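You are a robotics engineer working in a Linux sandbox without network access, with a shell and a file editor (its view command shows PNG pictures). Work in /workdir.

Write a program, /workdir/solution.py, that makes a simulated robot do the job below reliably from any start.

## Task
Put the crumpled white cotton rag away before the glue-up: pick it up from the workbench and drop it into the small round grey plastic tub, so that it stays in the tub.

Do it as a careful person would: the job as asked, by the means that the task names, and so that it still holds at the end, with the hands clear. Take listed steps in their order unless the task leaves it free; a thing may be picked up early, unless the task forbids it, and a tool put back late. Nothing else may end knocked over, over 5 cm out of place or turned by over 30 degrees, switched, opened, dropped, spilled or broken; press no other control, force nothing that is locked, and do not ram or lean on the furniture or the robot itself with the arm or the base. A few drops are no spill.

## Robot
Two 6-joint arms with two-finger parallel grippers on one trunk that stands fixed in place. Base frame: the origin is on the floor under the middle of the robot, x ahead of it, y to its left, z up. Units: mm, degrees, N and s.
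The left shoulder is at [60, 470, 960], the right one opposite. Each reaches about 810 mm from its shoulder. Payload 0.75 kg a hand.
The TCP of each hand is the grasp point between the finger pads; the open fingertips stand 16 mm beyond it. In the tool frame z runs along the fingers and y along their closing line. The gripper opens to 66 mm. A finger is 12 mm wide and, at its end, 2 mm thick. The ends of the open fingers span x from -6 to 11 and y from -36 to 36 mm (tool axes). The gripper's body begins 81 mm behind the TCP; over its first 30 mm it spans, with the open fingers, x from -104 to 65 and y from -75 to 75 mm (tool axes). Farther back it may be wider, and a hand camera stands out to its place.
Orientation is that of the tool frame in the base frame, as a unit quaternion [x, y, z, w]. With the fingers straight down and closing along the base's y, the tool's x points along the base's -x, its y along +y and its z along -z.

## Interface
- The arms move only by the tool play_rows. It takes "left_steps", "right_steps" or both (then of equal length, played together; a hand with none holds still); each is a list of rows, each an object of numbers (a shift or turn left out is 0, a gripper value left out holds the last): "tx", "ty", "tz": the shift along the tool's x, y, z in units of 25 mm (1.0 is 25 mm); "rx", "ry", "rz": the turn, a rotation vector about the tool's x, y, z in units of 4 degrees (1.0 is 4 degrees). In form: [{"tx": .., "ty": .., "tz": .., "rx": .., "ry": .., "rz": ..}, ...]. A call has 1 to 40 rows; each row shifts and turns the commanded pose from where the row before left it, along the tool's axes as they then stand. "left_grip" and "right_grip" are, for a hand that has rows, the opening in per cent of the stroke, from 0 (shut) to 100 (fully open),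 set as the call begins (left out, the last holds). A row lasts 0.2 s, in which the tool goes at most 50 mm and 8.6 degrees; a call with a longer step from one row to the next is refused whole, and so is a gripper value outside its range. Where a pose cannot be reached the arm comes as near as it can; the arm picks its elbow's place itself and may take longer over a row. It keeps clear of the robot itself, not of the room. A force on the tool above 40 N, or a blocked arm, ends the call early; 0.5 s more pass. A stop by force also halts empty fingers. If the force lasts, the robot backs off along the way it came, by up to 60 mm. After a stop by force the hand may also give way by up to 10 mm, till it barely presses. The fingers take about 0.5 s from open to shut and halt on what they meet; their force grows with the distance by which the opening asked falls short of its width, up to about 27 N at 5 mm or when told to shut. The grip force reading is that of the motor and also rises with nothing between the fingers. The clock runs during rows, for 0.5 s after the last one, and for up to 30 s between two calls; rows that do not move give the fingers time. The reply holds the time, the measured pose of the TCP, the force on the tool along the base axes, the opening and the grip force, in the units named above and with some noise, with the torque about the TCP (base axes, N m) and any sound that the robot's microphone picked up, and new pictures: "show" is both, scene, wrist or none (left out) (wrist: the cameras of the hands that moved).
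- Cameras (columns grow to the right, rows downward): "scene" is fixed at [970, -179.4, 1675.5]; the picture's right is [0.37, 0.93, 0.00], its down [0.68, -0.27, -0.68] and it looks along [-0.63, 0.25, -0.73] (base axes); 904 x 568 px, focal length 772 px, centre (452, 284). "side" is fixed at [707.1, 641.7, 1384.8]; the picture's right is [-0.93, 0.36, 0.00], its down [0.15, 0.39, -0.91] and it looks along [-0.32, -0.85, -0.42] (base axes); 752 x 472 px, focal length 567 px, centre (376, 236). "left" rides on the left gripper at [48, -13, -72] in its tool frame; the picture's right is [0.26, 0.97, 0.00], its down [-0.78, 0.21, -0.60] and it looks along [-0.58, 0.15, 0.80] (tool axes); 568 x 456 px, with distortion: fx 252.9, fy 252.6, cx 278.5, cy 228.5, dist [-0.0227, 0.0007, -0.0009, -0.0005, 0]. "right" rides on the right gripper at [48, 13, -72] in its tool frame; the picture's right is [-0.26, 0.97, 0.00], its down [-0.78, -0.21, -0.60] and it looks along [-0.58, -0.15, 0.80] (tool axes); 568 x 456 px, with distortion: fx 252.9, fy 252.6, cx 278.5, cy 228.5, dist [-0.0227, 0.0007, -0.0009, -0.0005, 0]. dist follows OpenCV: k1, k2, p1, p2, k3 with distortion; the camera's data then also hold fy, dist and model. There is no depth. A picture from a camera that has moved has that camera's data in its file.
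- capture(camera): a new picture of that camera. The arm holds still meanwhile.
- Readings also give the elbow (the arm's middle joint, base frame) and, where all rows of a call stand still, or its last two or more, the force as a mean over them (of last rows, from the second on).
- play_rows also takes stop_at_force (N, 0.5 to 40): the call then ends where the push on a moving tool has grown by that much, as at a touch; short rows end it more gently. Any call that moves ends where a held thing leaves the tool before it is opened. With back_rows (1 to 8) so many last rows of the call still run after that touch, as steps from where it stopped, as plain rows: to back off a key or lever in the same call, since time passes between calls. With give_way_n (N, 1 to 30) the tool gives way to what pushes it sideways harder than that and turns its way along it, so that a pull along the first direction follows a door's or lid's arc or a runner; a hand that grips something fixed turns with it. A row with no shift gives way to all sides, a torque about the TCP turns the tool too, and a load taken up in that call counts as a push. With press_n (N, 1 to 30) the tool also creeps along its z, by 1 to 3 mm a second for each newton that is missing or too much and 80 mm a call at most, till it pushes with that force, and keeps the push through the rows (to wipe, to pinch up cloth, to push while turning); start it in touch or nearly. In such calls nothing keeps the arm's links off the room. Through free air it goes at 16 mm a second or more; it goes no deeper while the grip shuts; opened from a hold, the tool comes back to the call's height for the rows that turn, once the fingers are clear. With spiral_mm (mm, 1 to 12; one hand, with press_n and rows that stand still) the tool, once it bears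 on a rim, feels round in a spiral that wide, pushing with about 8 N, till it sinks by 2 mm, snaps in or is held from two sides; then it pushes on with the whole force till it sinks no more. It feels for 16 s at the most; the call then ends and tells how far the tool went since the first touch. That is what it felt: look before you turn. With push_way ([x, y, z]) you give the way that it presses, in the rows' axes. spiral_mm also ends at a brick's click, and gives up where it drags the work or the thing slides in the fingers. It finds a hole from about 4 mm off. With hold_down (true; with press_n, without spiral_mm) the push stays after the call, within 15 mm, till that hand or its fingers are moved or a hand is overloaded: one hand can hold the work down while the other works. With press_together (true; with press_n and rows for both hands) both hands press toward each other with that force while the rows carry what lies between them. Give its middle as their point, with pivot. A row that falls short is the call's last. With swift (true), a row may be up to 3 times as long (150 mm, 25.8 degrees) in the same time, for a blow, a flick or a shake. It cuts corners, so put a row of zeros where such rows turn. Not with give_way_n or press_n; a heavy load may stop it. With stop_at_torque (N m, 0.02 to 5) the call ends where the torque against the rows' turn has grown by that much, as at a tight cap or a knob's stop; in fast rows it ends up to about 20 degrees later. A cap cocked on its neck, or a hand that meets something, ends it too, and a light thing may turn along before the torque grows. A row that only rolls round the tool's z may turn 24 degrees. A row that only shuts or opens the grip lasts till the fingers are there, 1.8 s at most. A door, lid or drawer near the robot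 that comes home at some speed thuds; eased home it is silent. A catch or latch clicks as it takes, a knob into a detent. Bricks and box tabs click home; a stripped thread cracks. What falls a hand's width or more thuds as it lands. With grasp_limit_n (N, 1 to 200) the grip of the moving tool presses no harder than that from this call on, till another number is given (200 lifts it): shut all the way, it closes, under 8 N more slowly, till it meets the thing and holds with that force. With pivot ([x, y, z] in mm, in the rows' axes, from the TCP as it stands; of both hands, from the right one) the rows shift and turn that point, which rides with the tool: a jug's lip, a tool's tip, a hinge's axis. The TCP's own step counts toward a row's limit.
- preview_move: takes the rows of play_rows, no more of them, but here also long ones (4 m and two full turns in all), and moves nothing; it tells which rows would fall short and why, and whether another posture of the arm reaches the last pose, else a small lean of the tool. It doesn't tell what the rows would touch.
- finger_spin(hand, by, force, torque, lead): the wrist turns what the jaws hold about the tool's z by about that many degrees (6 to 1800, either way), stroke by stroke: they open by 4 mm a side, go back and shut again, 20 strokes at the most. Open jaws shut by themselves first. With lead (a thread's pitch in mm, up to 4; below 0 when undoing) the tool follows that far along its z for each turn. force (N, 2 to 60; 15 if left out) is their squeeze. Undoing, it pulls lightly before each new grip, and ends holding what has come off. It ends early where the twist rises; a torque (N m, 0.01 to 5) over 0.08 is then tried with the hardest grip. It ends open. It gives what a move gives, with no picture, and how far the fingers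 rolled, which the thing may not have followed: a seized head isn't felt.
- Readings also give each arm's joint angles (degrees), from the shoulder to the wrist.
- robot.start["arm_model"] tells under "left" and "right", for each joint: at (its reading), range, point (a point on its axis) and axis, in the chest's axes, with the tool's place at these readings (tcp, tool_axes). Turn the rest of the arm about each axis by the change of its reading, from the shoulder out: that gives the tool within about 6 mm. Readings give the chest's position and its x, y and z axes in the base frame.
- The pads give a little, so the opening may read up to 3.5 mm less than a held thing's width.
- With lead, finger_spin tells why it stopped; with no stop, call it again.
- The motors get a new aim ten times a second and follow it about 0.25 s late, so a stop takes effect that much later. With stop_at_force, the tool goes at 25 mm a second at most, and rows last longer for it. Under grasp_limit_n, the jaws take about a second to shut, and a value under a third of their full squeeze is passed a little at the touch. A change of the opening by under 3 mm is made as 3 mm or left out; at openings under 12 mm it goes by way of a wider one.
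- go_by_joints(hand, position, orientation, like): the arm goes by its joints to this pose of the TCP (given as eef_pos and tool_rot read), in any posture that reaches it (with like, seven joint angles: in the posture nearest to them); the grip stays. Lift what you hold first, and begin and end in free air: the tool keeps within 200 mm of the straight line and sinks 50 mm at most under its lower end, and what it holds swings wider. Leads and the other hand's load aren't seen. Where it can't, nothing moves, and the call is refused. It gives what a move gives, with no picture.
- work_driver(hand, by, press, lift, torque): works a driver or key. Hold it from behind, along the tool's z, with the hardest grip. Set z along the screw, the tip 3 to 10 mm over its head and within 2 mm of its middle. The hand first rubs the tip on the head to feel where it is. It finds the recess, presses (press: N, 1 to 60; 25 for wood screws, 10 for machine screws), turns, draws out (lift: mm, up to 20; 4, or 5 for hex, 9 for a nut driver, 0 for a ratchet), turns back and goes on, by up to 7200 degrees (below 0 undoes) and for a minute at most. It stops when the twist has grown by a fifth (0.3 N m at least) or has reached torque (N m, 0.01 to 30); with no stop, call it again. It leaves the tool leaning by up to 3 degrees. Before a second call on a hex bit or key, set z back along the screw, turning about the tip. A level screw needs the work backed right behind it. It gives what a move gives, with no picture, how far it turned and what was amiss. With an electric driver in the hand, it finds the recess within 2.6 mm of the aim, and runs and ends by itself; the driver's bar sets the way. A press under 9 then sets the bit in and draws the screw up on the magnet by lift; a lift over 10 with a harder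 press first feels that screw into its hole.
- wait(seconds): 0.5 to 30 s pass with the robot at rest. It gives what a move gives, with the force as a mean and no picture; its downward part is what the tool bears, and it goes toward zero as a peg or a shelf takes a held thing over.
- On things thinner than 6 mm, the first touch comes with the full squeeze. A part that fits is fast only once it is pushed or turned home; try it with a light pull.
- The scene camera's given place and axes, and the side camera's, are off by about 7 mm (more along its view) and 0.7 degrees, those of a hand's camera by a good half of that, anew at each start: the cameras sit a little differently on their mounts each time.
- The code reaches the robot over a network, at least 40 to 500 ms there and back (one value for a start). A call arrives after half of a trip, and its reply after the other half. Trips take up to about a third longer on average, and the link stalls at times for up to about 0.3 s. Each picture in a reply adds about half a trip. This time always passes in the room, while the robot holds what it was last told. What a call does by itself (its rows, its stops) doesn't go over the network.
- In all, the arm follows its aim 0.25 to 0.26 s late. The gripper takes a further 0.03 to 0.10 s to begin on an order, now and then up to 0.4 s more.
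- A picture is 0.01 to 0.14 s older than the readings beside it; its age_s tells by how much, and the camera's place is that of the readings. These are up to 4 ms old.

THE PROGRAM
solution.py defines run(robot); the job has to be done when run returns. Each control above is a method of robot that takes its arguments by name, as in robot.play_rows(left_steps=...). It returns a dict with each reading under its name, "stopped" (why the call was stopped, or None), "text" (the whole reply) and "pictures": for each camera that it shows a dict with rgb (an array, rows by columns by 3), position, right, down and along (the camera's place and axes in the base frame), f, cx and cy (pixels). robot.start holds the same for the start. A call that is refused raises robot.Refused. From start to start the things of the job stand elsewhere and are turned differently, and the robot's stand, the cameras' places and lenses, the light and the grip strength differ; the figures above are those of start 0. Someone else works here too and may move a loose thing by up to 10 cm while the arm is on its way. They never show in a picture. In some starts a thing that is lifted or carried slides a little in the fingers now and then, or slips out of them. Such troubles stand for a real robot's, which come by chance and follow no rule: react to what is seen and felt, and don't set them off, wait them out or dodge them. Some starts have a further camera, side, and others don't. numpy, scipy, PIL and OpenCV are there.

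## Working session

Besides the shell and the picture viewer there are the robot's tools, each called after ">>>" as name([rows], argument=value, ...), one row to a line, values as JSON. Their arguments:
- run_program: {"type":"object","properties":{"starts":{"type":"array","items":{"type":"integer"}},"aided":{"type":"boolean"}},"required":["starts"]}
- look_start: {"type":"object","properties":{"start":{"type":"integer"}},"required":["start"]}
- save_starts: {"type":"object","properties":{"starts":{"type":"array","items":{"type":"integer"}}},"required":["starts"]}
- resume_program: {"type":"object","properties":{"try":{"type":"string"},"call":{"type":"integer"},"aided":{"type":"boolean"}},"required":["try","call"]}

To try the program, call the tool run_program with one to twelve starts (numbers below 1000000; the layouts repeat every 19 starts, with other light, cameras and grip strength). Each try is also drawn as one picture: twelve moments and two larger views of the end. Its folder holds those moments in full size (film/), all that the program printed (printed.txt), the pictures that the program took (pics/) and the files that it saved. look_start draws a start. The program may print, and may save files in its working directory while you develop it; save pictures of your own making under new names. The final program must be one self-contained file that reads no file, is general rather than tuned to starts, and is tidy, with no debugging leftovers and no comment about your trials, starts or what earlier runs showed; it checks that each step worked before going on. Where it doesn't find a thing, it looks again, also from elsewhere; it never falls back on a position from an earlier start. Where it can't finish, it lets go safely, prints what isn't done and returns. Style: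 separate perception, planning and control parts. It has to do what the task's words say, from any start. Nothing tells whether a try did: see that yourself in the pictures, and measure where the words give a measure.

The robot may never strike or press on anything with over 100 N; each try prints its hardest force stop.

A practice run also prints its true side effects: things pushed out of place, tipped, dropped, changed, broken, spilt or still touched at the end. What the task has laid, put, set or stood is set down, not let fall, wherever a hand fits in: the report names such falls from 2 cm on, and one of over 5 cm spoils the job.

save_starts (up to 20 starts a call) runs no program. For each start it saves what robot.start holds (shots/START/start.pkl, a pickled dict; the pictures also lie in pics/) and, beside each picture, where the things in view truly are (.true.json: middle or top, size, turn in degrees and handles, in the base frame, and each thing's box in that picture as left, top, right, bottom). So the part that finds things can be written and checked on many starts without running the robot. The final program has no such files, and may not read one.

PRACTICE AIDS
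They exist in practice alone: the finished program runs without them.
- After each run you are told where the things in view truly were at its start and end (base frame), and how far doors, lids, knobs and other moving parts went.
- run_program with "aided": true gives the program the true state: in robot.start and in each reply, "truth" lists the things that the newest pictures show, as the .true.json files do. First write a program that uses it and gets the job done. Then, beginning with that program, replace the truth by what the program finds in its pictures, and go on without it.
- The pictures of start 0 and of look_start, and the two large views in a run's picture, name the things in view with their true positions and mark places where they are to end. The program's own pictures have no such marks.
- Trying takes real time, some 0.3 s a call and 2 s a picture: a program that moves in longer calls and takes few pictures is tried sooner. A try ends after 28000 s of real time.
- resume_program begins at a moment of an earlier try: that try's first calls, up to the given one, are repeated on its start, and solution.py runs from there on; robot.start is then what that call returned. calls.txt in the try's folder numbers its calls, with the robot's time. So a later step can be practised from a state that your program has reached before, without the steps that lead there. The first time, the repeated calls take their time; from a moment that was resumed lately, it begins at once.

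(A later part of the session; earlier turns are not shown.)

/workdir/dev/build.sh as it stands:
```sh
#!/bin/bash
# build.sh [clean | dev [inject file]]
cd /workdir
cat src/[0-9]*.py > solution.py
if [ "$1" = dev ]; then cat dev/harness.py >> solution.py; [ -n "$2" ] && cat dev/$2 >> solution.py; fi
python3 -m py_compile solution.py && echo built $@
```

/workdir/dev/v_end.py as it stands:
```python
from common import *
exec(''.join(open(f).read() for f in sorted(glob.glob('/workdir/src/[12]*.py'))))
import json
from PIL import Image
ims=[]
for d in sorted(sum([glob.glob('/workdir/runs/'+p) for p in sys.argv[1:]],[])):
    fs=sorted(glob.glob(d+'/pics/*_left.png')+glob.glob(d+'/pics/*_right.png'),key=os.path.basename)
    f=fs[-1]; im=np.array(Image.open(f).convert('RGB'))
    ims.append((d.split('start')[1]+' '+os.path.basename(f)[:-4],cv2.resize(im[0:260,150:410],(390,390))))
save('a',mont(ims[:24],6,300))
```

>>> run_program(starts=[612,613,614,615,616,617,618,619,620,621,622,623], aided=false)

```text
start 612: the program ran to its end; ended at 67 s after 32 calls; force stops 0; side effects: none; picture: runs/030_start612/film.png
truly, at the start (base frame, mm): cotton rag middle [684.0, 117.0, 910.0], its own corners [[767.0, 98.0, 901.0], [660.0, 55.0, 901.0], [625.0, 62.0, 903.0], [651.0, 153.0, 901.0]], 44% lying open; duct end cap middle [425.0, -146.0, 933.0], turned 175.0 degrees; tape measure middle [600.0, -300.0, 933.0], turned -140.0 degrees
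truly, at the end (base frame, mm): cotton rag middle [423.0, -141.0, 918.0], its own corners [[401.0, -164.0, 905.0], [381.0, -166.0, 905.0], [377.0, -165.0, 931.0], [427.0, -96.0, 911.0]], 28% lying open; duct end cap middle [425.0, -146.0, 933.0], turned 175.0 degrees; tape measure middle [600.0, -300.0, 933.0], turned -140.0 degrees
The rag lies in the tub.

start 613: the program ran to its end; ended at 66 s after 35 calls; force stops 0; side effects: none; picture: runs/030_start613/film.png
truly, at the start (base frame, mm): cotton rag middle [734.0, 167.0, 910.0], its own corners [[817.0, 148.0, 901.0], [710.0, 105.0, 901.0], [675.0, 112.0, 903.0], [701.0, 203.0, 901.0]], 44% lying open; duct end cap middle [503.0, -101.0, 933.0], turned -118.0 degrees
truly, at the end (base frame, mm): cotton rag middle [504.0, -97.0, 919.0], its own corners [[508.0, -148.0, 905.0], [481.0, -134.0, 905.0], [458.0, -126.0, 917.0], [491.0, -54.0, 908.0]], 30% lying open; duct end cap middle [503.0, -101.0, 933.0], turned -118.0 degrees
The rag lies in the tub.

start 614: the program ran to its end; ended at 76 s after 31 calls; force stops 0; side effects: none; picture: runs/030_start614/film.png
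truly, at the start (base frame, mm): cotton rag middle [684.0, 67.0, 910.0], its own corners [[767.0, 48.0, 901.0], [660.0, 6.0, 901.0], [625.0, 13.0, 903.0], [651.0, 103.0, 901.0]], 44% lying open; duct end cap middle [583.0, -62.0, 933.0], turned -98.0 degrees
truly, at the end (base frame, mm): cotton rag middle [583.0, -72.0, 927.0], its own corners [[594.0, -61.0, 905.0], [604.0, -84.0, 906.0], [537.0, -67.0, 907.0], [537.0, -67.0, 926.0]], 23% lying open; duct end cap middle [583.0, -62.0, 933.0], turned -98.0 degrees
The rag lies in the tub.

start 615: the program ran to its end; ended at 67 s after 34 calls; force stops 0; side effects: none; picture: runs/030_start615/film.png
truly, at the start (base frame, mm): cotton rag middle [684.0, 167.0, 910.0], its own corners [[767.0, 148.0, 901.0], [660.0, 106.0, 901.0], [625.0, 113.0, 903.0], [651.0, 203.0, 901.0]], 44% lying open; duct end cap middle [437.0, -113.0, 933.0], turned -30.0 degrees; tape measure middle [600.0, -250.0, 933.0], turned -140.0 degrees
truly, at the end (base frame, mm): cotton rag middle [440.0, -102.0, 923.0], its own corners [[451.0, -97.0, 905.0], [390.0, -103.0, 905.0], [388.0, -121.0, 941.0], [411.0, -81.0, 924.0]], 24% lying open; duct end cap middle [437.0, -113.0, 933.0], turned -30.0 degrees; tape measure middle [600.0, -250.0, 933.0], turned -140.0 degrees
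The rag lies in the tub.

start 616: the program ran to its end; ended at 60 s after 31 calls; force stops 0; side effects: none; picture: runs/030_start616/film.png
truly, at the start (base frame, mm): cotton rag middle [684.0, 117.0, 910.0], its own corners [[767.0, 98.0, 901.0], [660.0, 56.0, 901.0], [625.0, 63.0, 903.0], [651.0, 153.0, 901.0]], 44% lying open; duct end cap middle [469.0, -97.0, 933.0], turned -160.0 degrees; tape measure middle [600.0, -300.0, 933.0], turned -140.0 degrees
truly, at the end (base frame, mm): cotton rag middle [474.0, -91.0, 917.0], its own corners [[460.0, -131.0, 905.0], [440.0, -117.0, 905.0], [418.0, -99.0, 914.0], [466.0, -49.0, 913.0]], 28% lying open; duct end cap middle [469.0, -97.0, 933.0], turned -160.0 degrees; tape measure middle [600.0, -300.0, 933.0], turned -140.0 degrees
The rag lies in the tub.

start 617: the program ran to its end; ended at 75 s after 32 calls; force stops 0; side effects: none; picture: runs/030_start617/film.png
truly, at the start (base frame, mm): cotton rag middle [734.0, 167.0, 910.0], its own corners [[817.0, 148.0, 901.0], [710.0, 106.0, 901.0], [675.0, 113.0, 903.0], [701.0, 203.0, 901.0]], 44% lying open; duct end cap middle [508.0, -5.0, 933.0], turned 105.0 degrees; glue brush middle [650.0, -570.0, 993.0], turned 179.0 degrees; beech tenon middle [638.0, -456.0, 906.0], turned -46.0 degrees; beech tenon middle [638.0, -496.0, 906.0], turned 12.0 degrees; beech tenon middle [638.0, -423.0, 906.0], turned 93.0 degrees; beech tenon middle [638.0, -529.0, 906.0], turned -27.0 degrees; brush tin middle [650.0, -590.0, 945.0], turned -180.0 degrees
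truly, at the end (base frame, mm): cotton rag middle [511.0, -1.0, 917.0], its own corners [[491.0, -39.0, 905.0], [474.0, -27.0, 905.0], [457.0, -9.0, 913.0], [501.0, 36.0, 907.0]], 28% lying open; duct end cap middle [508.0, -5.0, 933.0], turned 105.0 degrees; glue brush middle [650.0, -570.0, 993.0], turned 179.0 degrees; beech tenon middle [638.0, -456.0, 906.0], turned -46.0 degrees; beech tenon middle [638.0, -496.0, 906.0], turned 12.0 degrees; beech tenon middle [638.0, -423.0, 906.0], turned 93.0 degrees; beech tenon middle [638.0, -529.0, 906.0], turned -27.0 degrees; brush tin middle [650.0, -590.0, 945.0], turned -180.0 degrees
The rag lies in the tub.

start 618: the program ran to its end; ended at 60 s after 31 calls; force stops 0; side effects: none; picture: runs/030_start618/film.png
truly, at the start (base frame, mm): cotton rag middle [734.0, 167.0, 910.0], its own corners [[817.0, 148.0, 901.0], [710.0, 106.0, 901.0], [675.0, 113.0, 903.0], [701.0, 203.0, 901.0]], 44% lying open; duct end cap middle [531.0, -47.0, 933.0], turned 157.0 degrees
truly, at the end (base frame, mm): cotton rag middle [530.0, -57.0, 921.0], its own corners [[520.0, -55.0, 905.0], [496.0, -79.0, 905.0], [480.0, -48.0, 912.0], [522.0, -21.0, 906.0]], 26% lying open; duct end cap middle [531.0, -47.0, 933.0], turned 157.0 degrees
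The rag lies in the tub.

start 619: the program ran to its end; ended at 65 s after 32 calls; force stops 0; side effects: none; picture: runs/030_start619/film.png
truly, at the start (base frame, mm): cotton rag middle [684.0, 217.0, 910.0], its own corners [[767.0, 198.0, 901.0], [660.0, 156.0, 901.0], [625.0, 163.0, 903.0], [651.0, 253.0, 901.0]], 44% lying open; duct end cap middle [463.0, -32.0, 933.0], turned -91.0 degrees; tape measure middle [600.0, -200.0, 933.0], turned -140.0 degrees
truly, at the end (base frame, mm): cotton rag middle [462.0, -30.0, 920.0], its own corners [[474.0, -71.0, 905.0], [432.0, -66.0, 905.0], [416.0, -53.0, 922.0], [440.0, 10.0, 907.0]], 28% lying open; duct end cap middle [463.0, -32.0, 933.0], turned -91.0 degrees; tape measure middle [600.0, -200.0, 933.0], turned -140.0 degrees
The rag lies in the tub.

start 620: the program ran to its end; ended at 63 s after 32 calls; force stops 0; side effects: none; picture: runs/030_start620/film.png
truly, at the start (base frame, mm): cotton rag middle [684.0, 117.0, 910.0], its own corners [[767.0, 98.0, 901.0], [660.0, 56.0, 901.0], [625.0, 63.0, 903.0], [651.0, 153.0, 901.0]], 44% lying open; duct end cap middle [468.0, -50.0, 933.0], turned 87.0 degrees; tape measure middle [600.0, -300.0, 933.0], turned -140.0 degrees
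truly, at the end (base frame, mm): cotton rag middle [466.0, -44.0, 920.0], its own corners [[442.0, -86.0, 905.0], [432.0, -73.0, 906.0], [419.0, -66.0, 921.0], [460.0, 0.0, 913.0]], 28% lying open; duct end cap middle [468.0, -50.0, 933.0], turned 87.0 degrees; tape measure middle [600.0, -300.0, 933.0], turned -140.0 degrees
The rag lies in the tub.

start 621: the program ran to its end; ended at 67 s after 33 calls; force stops 0; side effects: none; picture: runs/030_start621/film.png
truly, at the start (base frame, mm): cotton rag middle [734.0, 167.0, 910.0], its own corners [[817.0, 148.0, 901.0], [710.0, 105.0, 901.0], [675.0, 112.0, 903.0], [701.0, 203.0, 901.0]], 44% lying open; duct end cap middle [501.0, -116.0, 933.0], turned -178.0 degrees
truly, at the end (base frame, mm): cotton rag middle [507.0, -117.0, 920.0], its own corners [[515.0, -158.0, 905.0], [464.0, -132.0, 905.0], [451.0, -108.0, 917.0], [498.0, -76.0, 918.0]], 26% lying open; duct end cap middle [501.0, -116.0, 933.0], turned -178.0 degrees
The rag lies in the tub.

start 622: the program ran to its end; ended at 66 s after 32 calls; force stops 0; side effects: none; picture: runs/030_start622/film.png
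truly, at the start (base frame, mm): cotton rag middle [684.0, 167.0, 910.0], its own corners [[767.0, 148.0, 901.0], [660.0, 105.0, 901.0], [625.0, 112.0, 903.0], [651.0, 203.0, 901.0]], 44% lying open; duct end cap middle [397.0, -52.0, 933.0], turned -160.0 degrees; tape measure middle [600.0, -250.0, 933.0], turned -140.0 degrees
truly, at the end (base frame, mm): cotton rag middle [402.0, -40.0, 922.0], its own corners [[421.0, -94.0, 906.0], [356.0, -64.0, 905.0], [346.0, -57.0, 913.0], [388.0, 0.0, 948.0]], 24% lying open; duct end cap middle [397.0, -52.0, 933.0], turned -160.0 degrees; tape measure middle [600.0, -250.0, 933.0], turned -140.0 degrees
The rag lies in the tub.

start 623: the program ran to its end; ended at 71 s after 32 calls; force stops 0; side effects: none; picture: runs/030_start623/film.png
truly, at the start (base frame, mm): cotton rag middle [684.0, 167.0, 910.0], its own corners [[767.0, 148.0, 901.0], [660.0, 106.0, 901.0], [625.0, 113.0, 903.0], [651.0, 203.0, 901.0]], 44% lying open; duct end cap middle [446.0, -104.0, 933.0], turned 50.0 degrees; tape measure middle [600.0, -250.0, 933.0], turned -140.0 degrees
truly, at the end (base frame, mm): cotton rag middle [450.0, -100.0, 918.0], its own corners [[455.0, -151.0, 905.0], [410.0, -137.0, 907.0], [398.0, -122.0, 917.0], [431.0, -58.0, 906.0]], 29% lying open; duct end cap middle [446.0, -104.0, 933.0], turned 51.0 degrees; tape measure middle [600.0, -250.0, 933.0], turned -140.0 degrees
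The rag lies in the tub.
```

```bash
cd /workdir/dev; python3 v_end.py '029*' '030*'; cd ..; md5sum solution.py runs/030_start623/solution.py; cat runs/029*/printed.txt runs/030*/printed.txt | sort | uniq -c
```

```text
77e0c4ed68619ac0427aa3216cbc9bb4  solution.py
77e0c4ed68619ac0427aa3216cbc9bb4  runs/030_start623/solution.py
     24 The rag lies in the tub.
```

View /workdir/dev/a.png

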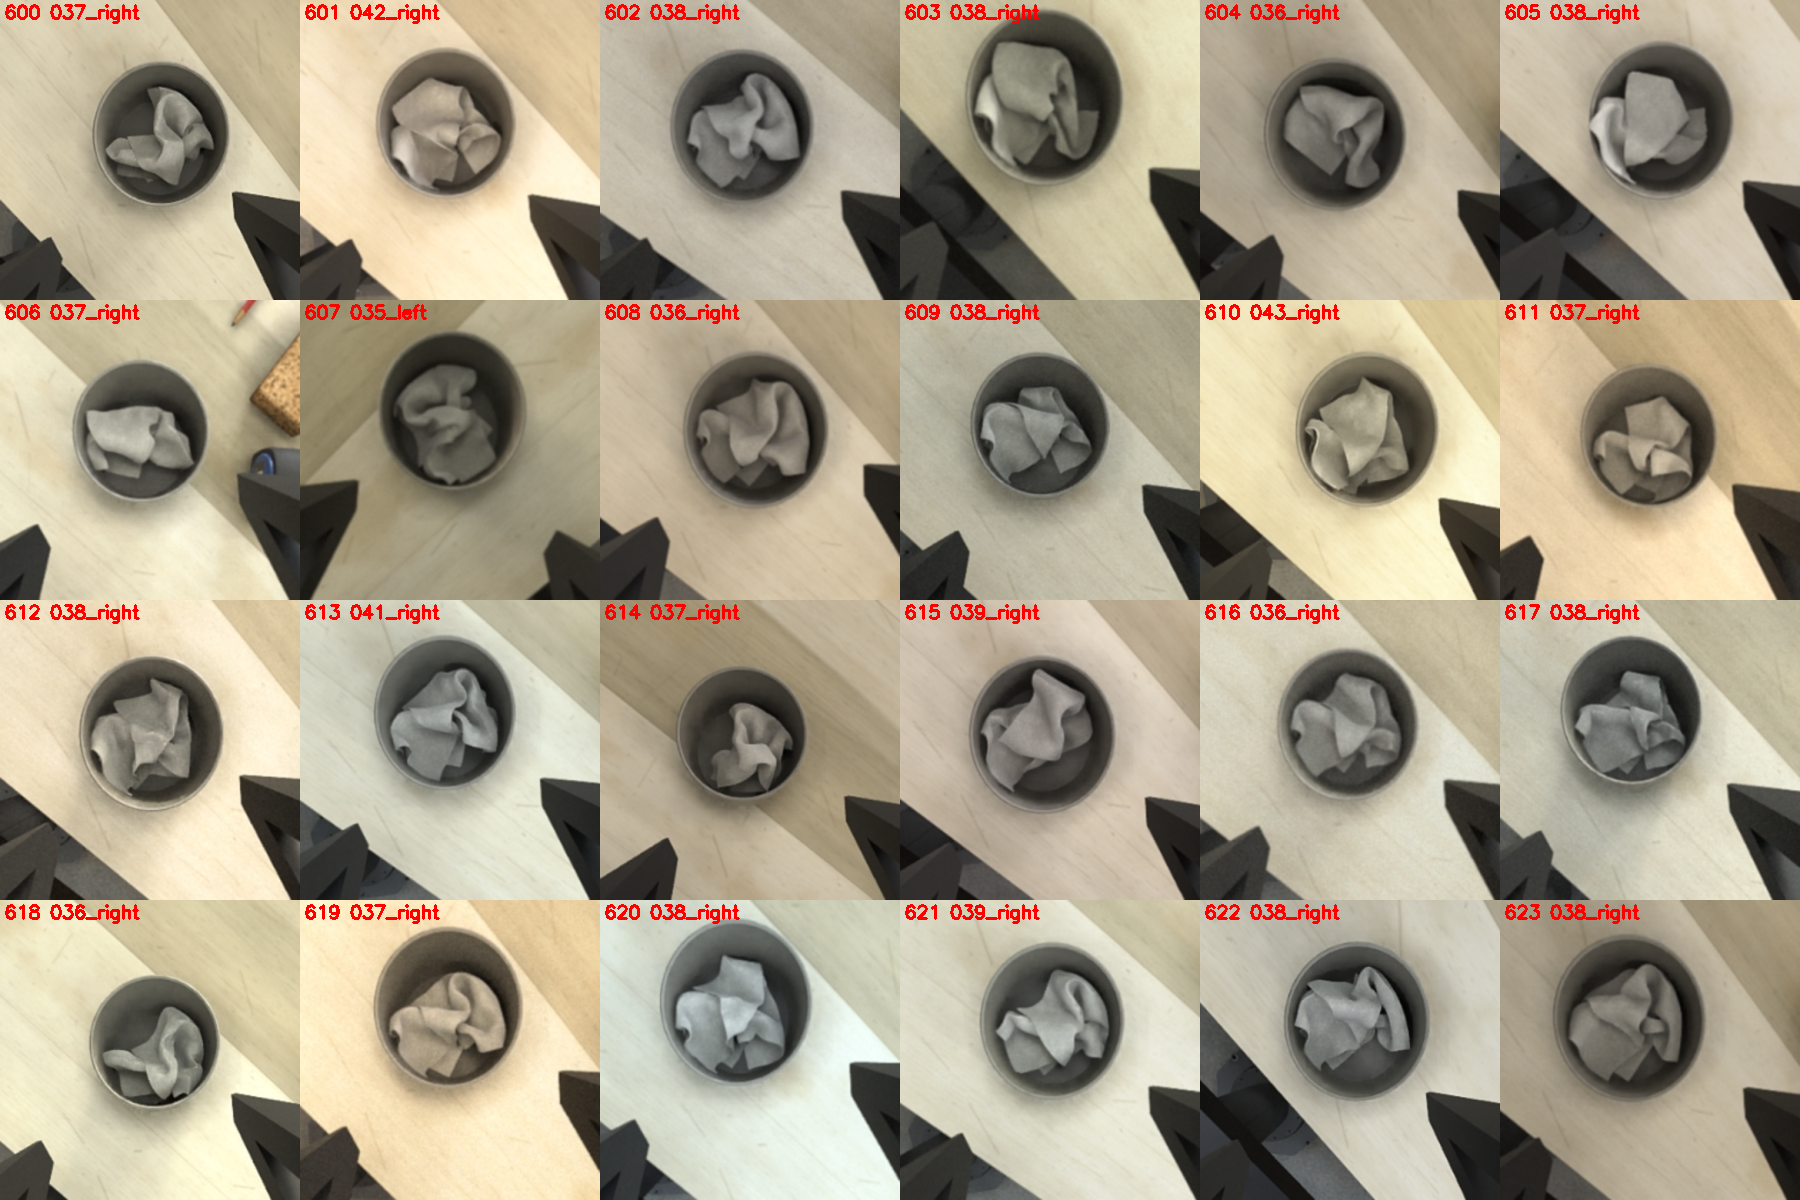

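View /workdir/runs/030_start623/film.png

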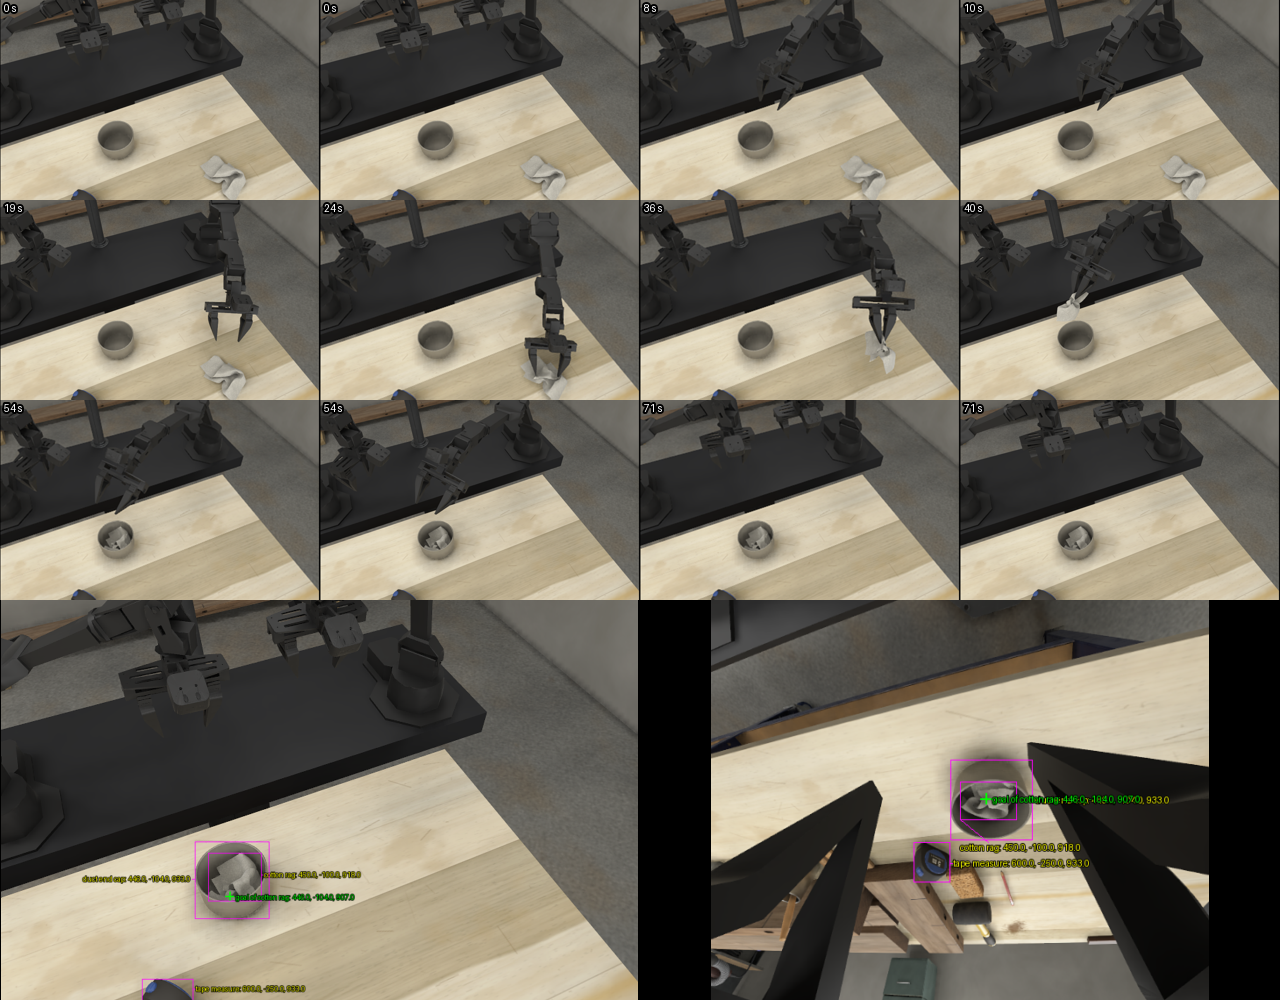

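```bash
cd /workdir; cp solution.py dev/final_clean.py; dev/build.sh dev inj_faults.py
```

```text
built dev inj_faults.py
```

>>> run_program(starts=[40,42,44,45,47,48,49,51,56], aided=true)

```text
start 40: the program ran to its end; ended at 106 s after 59 calls; force stops 0; side effects: none; picture: runs/031_start40/film.png
truly, at the start (base frame, mm): cotton rag middle [684.0, 117.0, 910.0], its own corners [[767.0, 98.0, 901.0], [660.0, 55.0, 901.0], [625.0, 62.0, 903.0], [651.0, 153.0, 901.0]], 44% lying open; duct end cap middle [450.0, -104.0, 933.0], turned 178.0 degrees; tape measure middle [600.0, -300.0, 933.0], turned -140.0 degrees
truly, at the end (base frame, mm): cotton rag middle [441.0, -114.0, 920.0], its own corners [[453.0, -75.0, 911.0], [443.0, -151.0, 905.0], [433.0, -65.0, 906.0], [435.0, -63.0, 923.0]], 23% lying open; duct end cap middle [450.0, -104.0, 933.0], turned 178.0 degrees; tape measure middle [600.0, -300.0, 933.0], turned -140.0 degrees
Setback: the rag slipped out.
The rag lies in the tub.

start 42: the program ran to its end; ended at 105 s after 54 calls; force stops 0; side effects: none; picture: runs/031_start42/film.png
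truly, at the start (base frame, mm): cotton rag middle [684.0, 117.0, 910.0], its own corners [[767.0, 98.0, 901.0], [660.0, 55.0, 901.0], [625.0, 62.0, 903.0], [651.0, 153.0, 901.0]], 44% lying open; duct end cap middle [425.0, -146.0, 933.0], turned 175.0 degrees; tape measure middle [600.0, -300.0, 933.0], turned -140.0 degrees
truly, at the end (base frame, mm): cotton rag middle [426.0, -142.0, 918.0], its own corners [[413.0, -186.0, 905.0], [379.0, -163.0, 905.0], [376.0, -164.0, 934.0], [424.0, -96.0, 911.0]], 29% lying open; duct end cap middle [425.0, -146.0, 933.0], turned 175.0 degrees; tape measure middle [600.0, -300.0, 933.0], turned -140.0 degrees
Setback: the fingers came up empty.
The rag lies in the tub.

start 44: the program ran to its end; ended at 94 s after 50 calls; force stops 1, the hardest at 40 N; side effects: none; picture: runs/031_start44/film.png
truly, at the start (base frame, mm): cotton rag middle [684.0, 67.0, 910.0], its own corners [[767.0, 48.0, 901.0], [660.0, 5.0, 901.0], [625.0, 12.0, 903.0], [651.0, 103.0, 901.0]], 44% lying open; duct end cap middle [583.0, -62.0, 933.0], turned -98.0 degrees
truly, at the end (base frame, mm): cotton rag middle [597.0, -47.0, 931.0], its own corners [[555.0, -62.0, 905.0], [570.0, -58.0, 908.0], [550.0, -79.0, 905.0], [585.0, -3.0, 969.0]], 25% lying open; duct end cap middle [583.0, -62.0, 933.0], turned -98.0 degrees
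Setback: stopped in row 18 (left hand): the force on the tool passed its limit at 40 N (the readings are from after the stop); the commanded pose is now the measured one.
The rag lies in the tub.

start 45: the program ran to its end; ended at 120 s after 60 calls; force stops 0; side effects: none; picture: runs/031_start45/film.png
truly, at the start (base frame, mm): cotton rag middle [684.0, 167.0, 910.0], its own corners [[767.0, 148.0, 901.0], [660.0, 105.0, 901.0], [625.0, 112.0, 903.0], [651.0, 203.0, 901.0]], 44% lying open; duct end cap middle [437.0, -113.0, 933.0], turned -30.0 degrees; tape measure middle [600.0, -250.0, 933.0], turned -140.0 degrees
truly, at the end (base frame, mm): cotton rag middle [433.0, -117.0, 917.0], its own corners [[415.0, -107.0, 911.0], [412.0, -77.0, 905.0], [389.0, -96.0, 918.0], [456.0, -96.0, 943.0]], 25% lying open; duct end cap middle [437.0, -113.0, 933.0], turned -30.0 degrees; tape measure middle [600.0, -250.0, 933.0], turned -140.0 degrees
The rag lies in the tub.

start 47: the program ran to its end; ended at 391 s after 209 calls; force stops 0; side effects: none; picture: runs/031_start47/film.png
truly, at the start (base frame, mm): cotton rag middle [734.0, 167.0, 910.0], its own corners [[817.0, 148.0, 901.0], [710.0, 105.0, 901.0], [675.0, 112.0, 903.0], [701.0, 203.0, 901.0]], 44% lying open; duct end cap middle [508.0, -5.0, 933.0], turned 105.0 degrees
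truly, at the end (base frame, mm): cotton rag middle [506.0, -11.0, 922.0], its own corners [[511.0, 16.0, 943.0], [466.0, 17.0, 953.0], [473.0, -44.0, 905.0], [473.0, -30.0, 905.0]], 24% lying open; duct end cap middle [508.0, -15.0, 933.0], turned 98.0 degrees
Setback: the rag slipped out.
Setback: the fingers came up empty.
Setback: the fingers came up empty.
Setback: the tub was not where the hand looked.
Setback: the tub was not where the hand looked.
Setback: the tub was not where the hand looked.
Setback: the fingers came up empty.
Setback: the fingers came up empty.
The rag lies in the tub.

start 48: the program ran to its end; ended at 47 s after 25 calls; force stops 0; side effects: none; picture: runs/031_start48/film.png
truly, at the start (base frame, mm): cotton rag middle [734.0, 167.0, 910.0], its own corners [[817.0, 148.0, 901.0], [710.0, 105.0, 901.0], [675.0, 112.0, 903.0], [701.0, 203.0, 901.0]], 44% lying open; duct end cap middle [531.0, -47.0, 933.0], turned 157.0 degrees
truly, at the end (base frame, mm): cotton rag middle [739.0, 159.0, 910.0], its own corners [[769.0, 117.0, 901.0], [717.0, 120.0, 901.0], [676.0, 132.0, 903.0], [708.0, 192.0, 901.0]], 35% lying open; duct end cap middle [531.0, -47.0, 933.0], turned 157.0 degrees
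Not done: the rag is not known to be in the tub, as injected.

start 49: the program ran to its end; ended at 111 s after 58 calls; force stops 0; side effects: none; picture: runs/031_start49/film.png
truly, at the start (base frame, mm): cotton rag middle [684.0, 217.0, 910.0], its own corners [[767.0, 198.0, 901.0], [660.0, 156.0, 901.0], [625.0, 163.0, 903.0], [651.0, 253.0, 901.0]], 44% lying open; duct end cap middle [463.0, -32.0, 933.0], turned -91.0 degrees; glue brush middle [600.0, -520.0, 993.0], turned 179.0 degrees; brush tin middle [600.0, -540.0, 945.0], turned -180.0 degrees; beech tenon middle [588.0, -479.0, 906.0], turned -27.0 degrees; beech tenon middle [588.0, -446.0, 906.0], turned 12.0 degrees; beech tenon middle [588.0, -406.0, 906.0], turned -46.0 degrees; beech tenon middle [588.0, -373.0, 906.0], turned 93.0 degrees; glue dish middle [605.0, -645.0, 916.0], turned 180.0 degrees
truly, at the end (base frame, mm): cotton rag middle [466.0, -28.0, 924.0], its own corners [[483.0, -76.0, 905.0], [449.0, -32.0, 914.0], [439.0, -38.0, 905.0], [453.0, 15.0, 944.0]], 28% lying open; duct end cap middle [463.0, -32.0, 933.0], turned -91.0 degrees; glue brush middle [600.0, -520.0, 993.0], turned 179.0 degrees; brush tin middle [600.0, -540.0, 945.0], turned -180.0 degrees; beech tenon middle [588.0, -479.0, 906.0], turned -27.0 degrees; beech tenon middle [588.0, -446.0, 906.0], turned 12.0 degrees; beech tenon middle [588.0, -406.0, 906.0], turned -46.0 degrees; beech tenon middle [588.0, -373.0, 906.0], turned 93.0 degrees; glue dish middle [605.0, -645.0, 916.0], turned 180.0 degrees; glue bottle middle [600.0, -745.0, 979.0], turned -110.0 degrees
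Setback: the rag slipped out.
The rag lies in the tub.

start 51: the program ran to its end; ended at 139 s after 60 calls; force stops 0; side effects: none; picture: runs/031_start51/film.png
truly, at the start (base frame, mm): cotton rag middle [734.0, 167.0, 910.0], its own corners [[817.0, 148.0, 901.0], [710.0, 106.0, 901.0], [675.0, 113.0, 903.0], [701.0, 203.0, 901.0]], 44% lying open; duct end cap middle [501.0, -116.0, 933.0], turned -178.0 degrees
truly, at the end (base frame, mm): cotton rag middle [502.0, -115.0, 919.0], its own corners [[482.0, -131.0, 905.0], [487.0, -119.0, 905.0], [454.0, -139.0, 923.0], [498.0, -86.0, 949.0]], 25% lying open; duct end cap middle [501.0, -116.0, 933.0], turned -178.0 degrees
The rag lies in the tub.

start 56: the program ran to its end; ended at 327 s after 168 calls; force stops 0; side effects: none; picture: runs/031_start56/film.png
truly, at the start (base frame, mm): cotton rag middle [684.0, 117.0, 910.0], its own corners [[767.0, 98.0, 901.0], [660.0, 55.0, 901.0], [625.0, 62.0, 903.0], [651.0, 153.0, 901.0]], 44% lying open; duct end cap middle [487.0, 39.0, 933.0], turned 38.0 degrees; tape measure middle [600.0, -300.0, 933.0], turned -140.0 degrees
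truly, at the end (base frame, mm): cotton rag middle [466.0, 55.0, 933.0], its own corners [[522.0, 50.0, 909.0], [444.0, 35.0, 915.0], [432.0, 62.0, 909.0], [441.0, 75.0, 942.0]], 22% lying open; duct end cap middle [480.0, 47.0, 933.0], turned 34.0 degrees; tape measure middle [600.0, -300.0, 933.0], turned -140.0 degrees
Setback: the rag slipped out.
Setback: the fingers came up empty.
The rag lies in the tub.
```

```bash
cd /workdir; dev/build.sh clean; md5sum solution.py dev/final_clean.py runs/030_start623/solution.py; cd dev; python3 sumry.py '031*' | cut -c1-130
```

```text
built clean
77e0c4ed68619ac0427aa3216cbc9bb4  solution.py
77e0c4ed68619ac0427aa3216cbc9bb4  dev/final_clean.py
77e0c4ed68619ac0427aa3216cbc9bb4  runs/030_start623/solution.py
031_start40 F 32 ['INJECT drop_mid']
         !! SETBACK the rag slipped out
      tub [ 450 -104] d 193 z 914 top 949.0 far corner (242, 904) folds 0.00 
      tub [ 450 -104] d 13 z 920 top 945.0 far corner (48, 905) folds 0.26 
031_start42 F 30 ['INJECT empty']
         !! SETBACK the fingers came up empty
      tub [ 425 -146] d 369 z 910 top 939.0 far corner (420, 901) folds 0.00 
      tub [ 425 -146] d 4 z 918 top 953.0 far corner (52, 934) folds 0.28 
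031_start44 F 31 ['INJECT force']
         !! SETBACK stopped in row 18 (left hand): the force on the tool passed its limit at 40 N (
      tub [583 -62] d 177 z 908 top 932.0 far corner (254, 901) folds 0.00 
      tub [583 -62] d 21 z 931 top 991.0 far corner (59, 969) folds 0.26 
031_start45 F 31 ['INJECT relay']
      tub [ 437 -113] d 254 z 916 top 948.0 far corner (296, 901) folds 0.03 
      tub [ 437 -113] d 6 z 917 top 946.0 far corner (51, 918) folds 0.30 
031_start47 F 35 ['INJECT drop_rim']
         !! SETBACK the rag slipped out
      tub [508  -5] d 51 z 951 top 977.0 far corner (75, 915) folds 0.11 OVER 125
         pinch l r 80 z -6 [10, 0, 0] w 0.0
         !! SETBACK the fingers came up empty
      tub [508  -5] d 50 z 950 top 976.0 far corner (78, 915) folds 0.11 OVER 130
         pinch l r 16 z -9 [43, 0, -165] w 0.0
         !! SETBACK the fingers came up empty
      tub [506  -4] d 51 z 950 top 976.0 far corner (77, 914) folds 0.11 OVER 130
         !! SETBACK the tub was not where the hand looked
      tub [506  -4] d 51 z 950 top 976.0 far corner (77, 914) folds 0.11 OVER 130
         !! SETBACK the tub was not where the hand looked
      tub [506  -4] d 51 z 950 top 976.0 far corner (77, 914) folds 0.11 OVER 130
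         !! SETBACK the tub was not where the hand looked
      tub [506  -4] d 51 z 950 top 976.0 far corner (77, 914) folds 0.09 OVER 74
         pinch l r 56 z 22 [25, 0, 60] w 0.0
         !! SETBACK the fingers came up empty
      tub [509 -15] d 60 z 946 top 974.0 far corner (118, 908) folds 0.08 OVER 65
         pinch r r 22 z -34 [33, 9, 165] w 1.4
         !! SETBACK the fingers came up empty
      tub [508 -15] d 101 z 907 top 927.0 far corner (156, 901) folds 0.00 
      tub [508 -15] d 4 z 922 top 958.0 far corner (53, 953) folds 0.25 
031_start48 F 31 ['INJECT hopeless']
031_start49 F 30 ['INJECT drop_near']
         !! SETBACK the rag slipped out
      tub [463 -32] d 110 z 908 top 937.0 far corner (157, 905) folds 0.00 
      tub [463 -32] d 5 z 924 top 949.0 far corner (48, 944) folds 0.33 
031_start51 F 33 ['INJECT relay']
      tub [ 501 -116] d 223 z 912 top 938.0 far corner (259, 913) folds 0.00 
      tub [ 501 -116] d 1 z 919 top 954.0 far corner (52, 923) folds 0.29 
031_start56 F 30 ['INJECT drop_rim']
         !! SETBACK the rag slipped out
      tub [487  39] d 41 z 944 top 973.0 far corner (78, 956) folds 0.08 OVER 40
         pinch l r 75 z -6 [22, 0, 105] w 1.1
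      tub [487  39] d 15 z 938 top 981.0 far corner (72, 942) folds 0.20 OVER -24
         pinch l r 29 z -16 [25, 0, -15] w 1.8
      tub [487  39] d 19 z 949 top 991.0 far corner (67, 965) folds 0.20 OVER -40
         pinch l r 23 z -16 [25, 0, 0] w 1.8
      tub [487  39] d 30 z 941 top 991.0 far corner (57, 924) folds 0.14 OVER 125
         pinch l r 72 z -6 [13, -3, 0] w 0.0
         !! SETBACK the fingers came up empty
      tub [487  39] d 30 z 940 top 991.0 far corner (57, 924) folds 0.14 OVER 130
         pinch l r 16 z -26 [13, 0, 0] w 2.2
      tub [480  45] d 19 z 932 top 979.0 far corner (69, 947) folds 0.17 OVER 155
         pinch l r 19 z -16 [14, 8, 150] w 2.6
      tub [479  47] d 9 z 931 top 975.0 far corner (69, 965) folds 0.20 OVER -40
         pinch l r 33 z -16 [25, 0, 0] w 2.4
      tub [480  47] d 16 z 933 top 982.0 far corner (50, 909) folds 0.15 
```

>>> run_program(starts=[7001,7002,7003,7004,7005,7012,7013,7015,7017,7019], aided=false)

```text
start 7001: the program ran to its end; ended at 75 s after 32 calls; force stops 0; side effects: none; picture: runs/032_start7001/film.png
truly, at the start (base frame, mm): cotton rag middle [734.0, 167.0, 910.0], its own corners [[817.0, 148.0, 901.0], [710.0, 106.0, 901.0], [675.0, 113.0, 903.0], [701.0, 203.0, 901.0]], 44% lying open; duct end cap middle [508.0, -5.0, 933.0], turned 105.0 degrees
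truly, at the end (base frame, mm): cotton rag middle [505.0, -2.0, 919.0], its own corners [[552.0, -26.0, 905.0], [479.0, -34.0, 905.0], [464.0, -31.0, 922.0], [488.0, 35.0, 912.0]], 27% lying open; duct end cap middle [508.0, -5.0, 933.0], turned 105.0 degrees
The rag lies in the tub.

start 7002: the program ran to its end; ended at 59 s after 31 calls; force stops 0; side effects: none; picture: runs/032_start7002/film.png
truly, at the start (base frame, mm): cotton rag middle [734.0, 167.0, 910.0], its own corners [[817.0, 148.0, 901.0], [710.0, 106.0, 901.0], [675.0, 113.0, 903.0], [701.0, 203.0, 901.0]], 44% lying open; duct end cap middle [531.0, -47.0, 933.0], turned 157.0 degrees
truly, at the end (base frame, mm): cotton rag middle [529.0, -50.0, 918.0], its own corners [[498.0, -32.0, 905.0], [487.0, -27.0, 905.0], [485.0, -22.0, 930.0], [531.0, -20.0, 920.0]], 26% lying open; duct end cap middle [531.0, -47.0, 933.0], turned 157.0 degrees
The rag lies in the tub.

start 7003: the program ran to its end; ended at 62 s after 31 calls; force stops 0; side effects: none; picture: runs/032_start7003/film.png
truly, at the start (base frame, mm): cotton rag middle [684.0, 217.0, 910.0], its own corners [[767.0, 198.0, 901.0], [660.0, 156.0, 901.0], [625.0, 163.0, 903.0], [651.0, 253.0, 901.0]], 44% lying open; duct end cap middle [463.0, -32.0, 933.0], turned -91.0 degrees; tape measure middle [600.0, -200.0, 933.0], turned -140.0 degrees
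truly, at the end (base frame, mm): cotton rag middle [464.0, -31.0, 921.0], its own corners [[464.0, -80.0, 905.0], [445.0, -67.0, 905.0], [415.0, -49.0, 912.0], [447.0, 13.0, 905.0]], 28% lying open; duct end cap middle [463.0, -32.0, 933.0], turned -91.0 degrees; tape measure middle [600.0, -200.0, 933.0], turned -140.0 degrees
The rag lies in the tub.

start 7004: the program ran to its end; ended at 64 s after 32 calls; force stops 0; side effects: none; picture: runs/032_start7004/film.png
truly, at the start (base frame, mm): cotton rag middle [684.0, 117.0, 910.0], its own corners [[767.0, 98.0, 901.0], [660.0, 56.0, 901.0], [625.0, 63.0, 903.0], [651.0, 153.0, 901.0]], 44% lying open; duct end cap middle [468.0, -50.0, 933.0], turned 87.0 degrees; tape measure middle [600.0, -300.0, 933.0], turned -140.0 degrees
truly, at the end (base frame, mm): cotton rag middle [470.0, -44.0, 921.0], its own corners [[463.0, -95.0, 905.0], [442.0, -73.0, 905.0], [419.0, -64.0, 912.0], [459.0, 0.0, 916.0]], 28% lying open; duct end cap middle [468.0, -50.0, 933.0], turned 87.0 degrees; tape measure middle [600.0, -300.0, 933.0], turned -140.0 degrees
The rag lies in the tub.

start 7005: the program ran to its end; ended at 69 s after 32 calls; force stops 0; side effects: none; picture: runs/032_start7005/film.png
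truly, at the start (base frame, mm): cotton rag middle [734.0, 167.0, 910.0], its own corners [[817.0, 148.0, 901.0], [710.0, 105.0, 901.0], [675.0, 112.0, 903.0], [701.0, 203.0, 901.0]], 44% lying open; duct end cap middle [501.0, -116.0, 933.0], turned -178.0 degrees
truly, at the end (base frame, mm): cotton rag middle [503.0, -109.0, 921.0], its own corners [[517.0, -121.0, 905.0], [460.0, -130.0, 905.0], [450.0, -116.0, 924.0], [502.0, -73.0, 931.0]], 25% lying open; duct end cap middle [501.0, -116.0, 933.0], turned -178.0 degrees
The rag lies in the tub.

start 7012: the program ran to its end; ended at 67 s after 32 calls; force stops 0; side effects: none; picture: runs/032_start7012/film.png
truly, at the start (base frame, mm): cotton rag middle [734.0, 167.0, 910.0], its own corners [[817.0, 148.0, 901.0], [710.0, 106.0, 901.0], [675.0, 113.0, 903.0], [701.0, 203.0, 901.0]], 44% lying open; duct end cap middle [513.0, -15.0, 933.0], turned -80.0 degrees; glue brush middle [650.0, -570.0, 993.0], turned 179.0 degrees; beech tenon middle [638.0, -456.0, 906.0], turned -46.0 degrees; beech tenon middle [638.0, -496.0, 906.0], turned 12.0 degrees; beech tenon middle [638.0, -423.0, 906.0], turned 93.0 degrees; beech tenon middle [638.0, -529.0, 906.0], turned -27.0 degrees; brush tin middle [650.0, -590.0, 945.0], turned -180.0 degrees
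truly, at the end (base frame, mm): cotton rag middle [505.0, -11.0, 924.0], its own corners [[550.0, -27.0, 906.0], [476.0, -41.0, 905.0], [465.0, -35.0, 918.0], [504.0, 36.0, 913.0]], 23% lying open; duct end cap middle [513.0, -15.0, 933.0], turned -80.0 degrees; glue brush middle [650.0, -570.0, 993.0], turned 179.0 degrees; beech tenon middle [638.0, -456.0, 906.0], turned -46.0 degrees; beech tenon middle [638.0, -496.0, 906.0], turned 12.0 degrees; beech tenon middle [638.0, -423.0, 906.0], turned 93.0 degrees; beech tenon middle [638.0, -529.0, 906.0], turned -27.0 degrees; brush tin middle [650.0, -590.0, 945.0], turned -180.0 degrees
The rag lies in the tub.

start 7013: the program ran to its end; ended at 61 s after 32 calls; force stops 0; side effects: none; picture: runs/032_start7013/film.png
truly, at the start (base frame, mm): cotton rag middle [684.0, 117.0, 910.0], its own corners [[767.0, 98.0, 901.0], [660.0, 55.0, 901.0], [625.0, 62.0, 903.0], [651.0, 153.0, 901.0]], 44% lying open; duct end cap middle [450.0, -104.0, 933.0], turned 178.0 degrees; tape measure middle [600.0, -300.0, 933.0], turned -140.0 degrees
truly, at the end (base frame, mm): cotton rag middle [446.0, -109.0, 917.0], its own corners [[433.0, -146.0, 905.0], [418.0, -143.0, 909.0], [407.0, -131.0, 930.0], [446.0, -57.0, 905.0]], 31% lying open; duct end cap middle [450.0, -104.0, 933.0], turned 178.0 degrees; tape measure middle [600.0, -300.0, 933.0], turned -140.0 degrees
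The rag lies in the tub.

start 7015: the program ran to its end; ended at 118 s after 52 calls; force stops 0; side effects: none; picture: runs/032_start7015/film.png
truly, at the start (base frame, mm): cotton rag middle [684.0, 117.0, 910.0], its own corners [[767.0, 98.0, 901.0], [660.0, 55.0, 901.0], [625.0, 62.0, 903.0], [651.0, 153.0, 901.0]], 44% lying open; duct end cap middle [425.0, -146.0, 933.0], turned 175.0 degrees; tape measure middle [600.0, -300.0, 933.0], turned -140.0 degrees
truly, at the end (base frame, mm): cotton rag middle [420.0, -141.0, 920.0], its own corners [[455.0, -103.0, 951.0], [427.0, -131.0, 905.0], [385.0, -125.0, 910.0], [411.0, -120.0, 948.0]], 29% lying open; duct end cap middle [425.0, -146.0, 933.0], turned 175.0 degrees; tape measure middle [600.0, -300.0, 933.0], turned -140.0 degrees
The rag lies in the tub.

start 7017: the program ran to its end; ended at 68 s after 31 calls; force stops 0; side effects: none; picture: runs/032_start7017/film.png
truly, at the start (base frame, mm): cotton rag middle [684.0, 67.0, 910.0], its own corners [[767.0, 48.0, 901.0], [660.0, 6.0, 901.0], [625.0, 13.0, 903.0], [651.0, 103.0, 901.0]], 44% lying open; duct end cap middle [583.0, -62.0, 933.0], turned -98.0 degrees
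truly, at the end (base frame, mm): cotton rag middle [589.0, -59.0, 923.0], its own corners [[610.0, -68.0, 905.0], [575.0, -64.0, 907.0], [531.0, -68.0, 918.0], [554.0, -29.0, 937.0]], 28% lying open; duct end cap middle [583.0, -62.0, 933.0], turned -98.0 degrees
The rag lies in the tub.

start 7019: the program ran to its end; ended at 65 s after 31 calls; force stops 0; side effects: none; picture: runs/032_start7019/film.png
truly, at the start (base frame, mm): cotton rag middle [684.0, 117.0, 910.0], its own corners [[767.0, 98.0, 901.0], [660.0, 55.0, 901.0], [625.0, 62.0, 903.0], [651.0, 153.0, 901.0]], 44% lying open; duct end cap middle [469.0, -97.0, 933.0], turned -160.0 degrees; tape measure middle [600.0, -300.0, 933.0], turned -140.0 degrees
truly, at the end (base frame, mm): cotton rag middle [472.0, -91.0, 919.0], its own corners [[469.0, -134.0, 905.0], [448.0, -122.0, 905.0], [419.0, -108.0, 914.0], [454.0, -51.0, 914.0]], 27% lying open; duct end cap middle [469.0, -97.0, 933.0], turned -160.0 degrees; tape measure middle [600.0, -300.0, 933.0], turned -140.0 degrees
The rag lies in the tub.
```

```bash
cd /workdir/dev; python3 v_end.py '032*'; cd ..; md5sum solution.py runs/032_start7001/solution.py
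```

```text
77e0c4ed68619ac0427aa3216cbc9bb4  solution.py
77e0c4ed68619ac0427aa3216cbc9bb4  runs/032_start7001/solution.py
```

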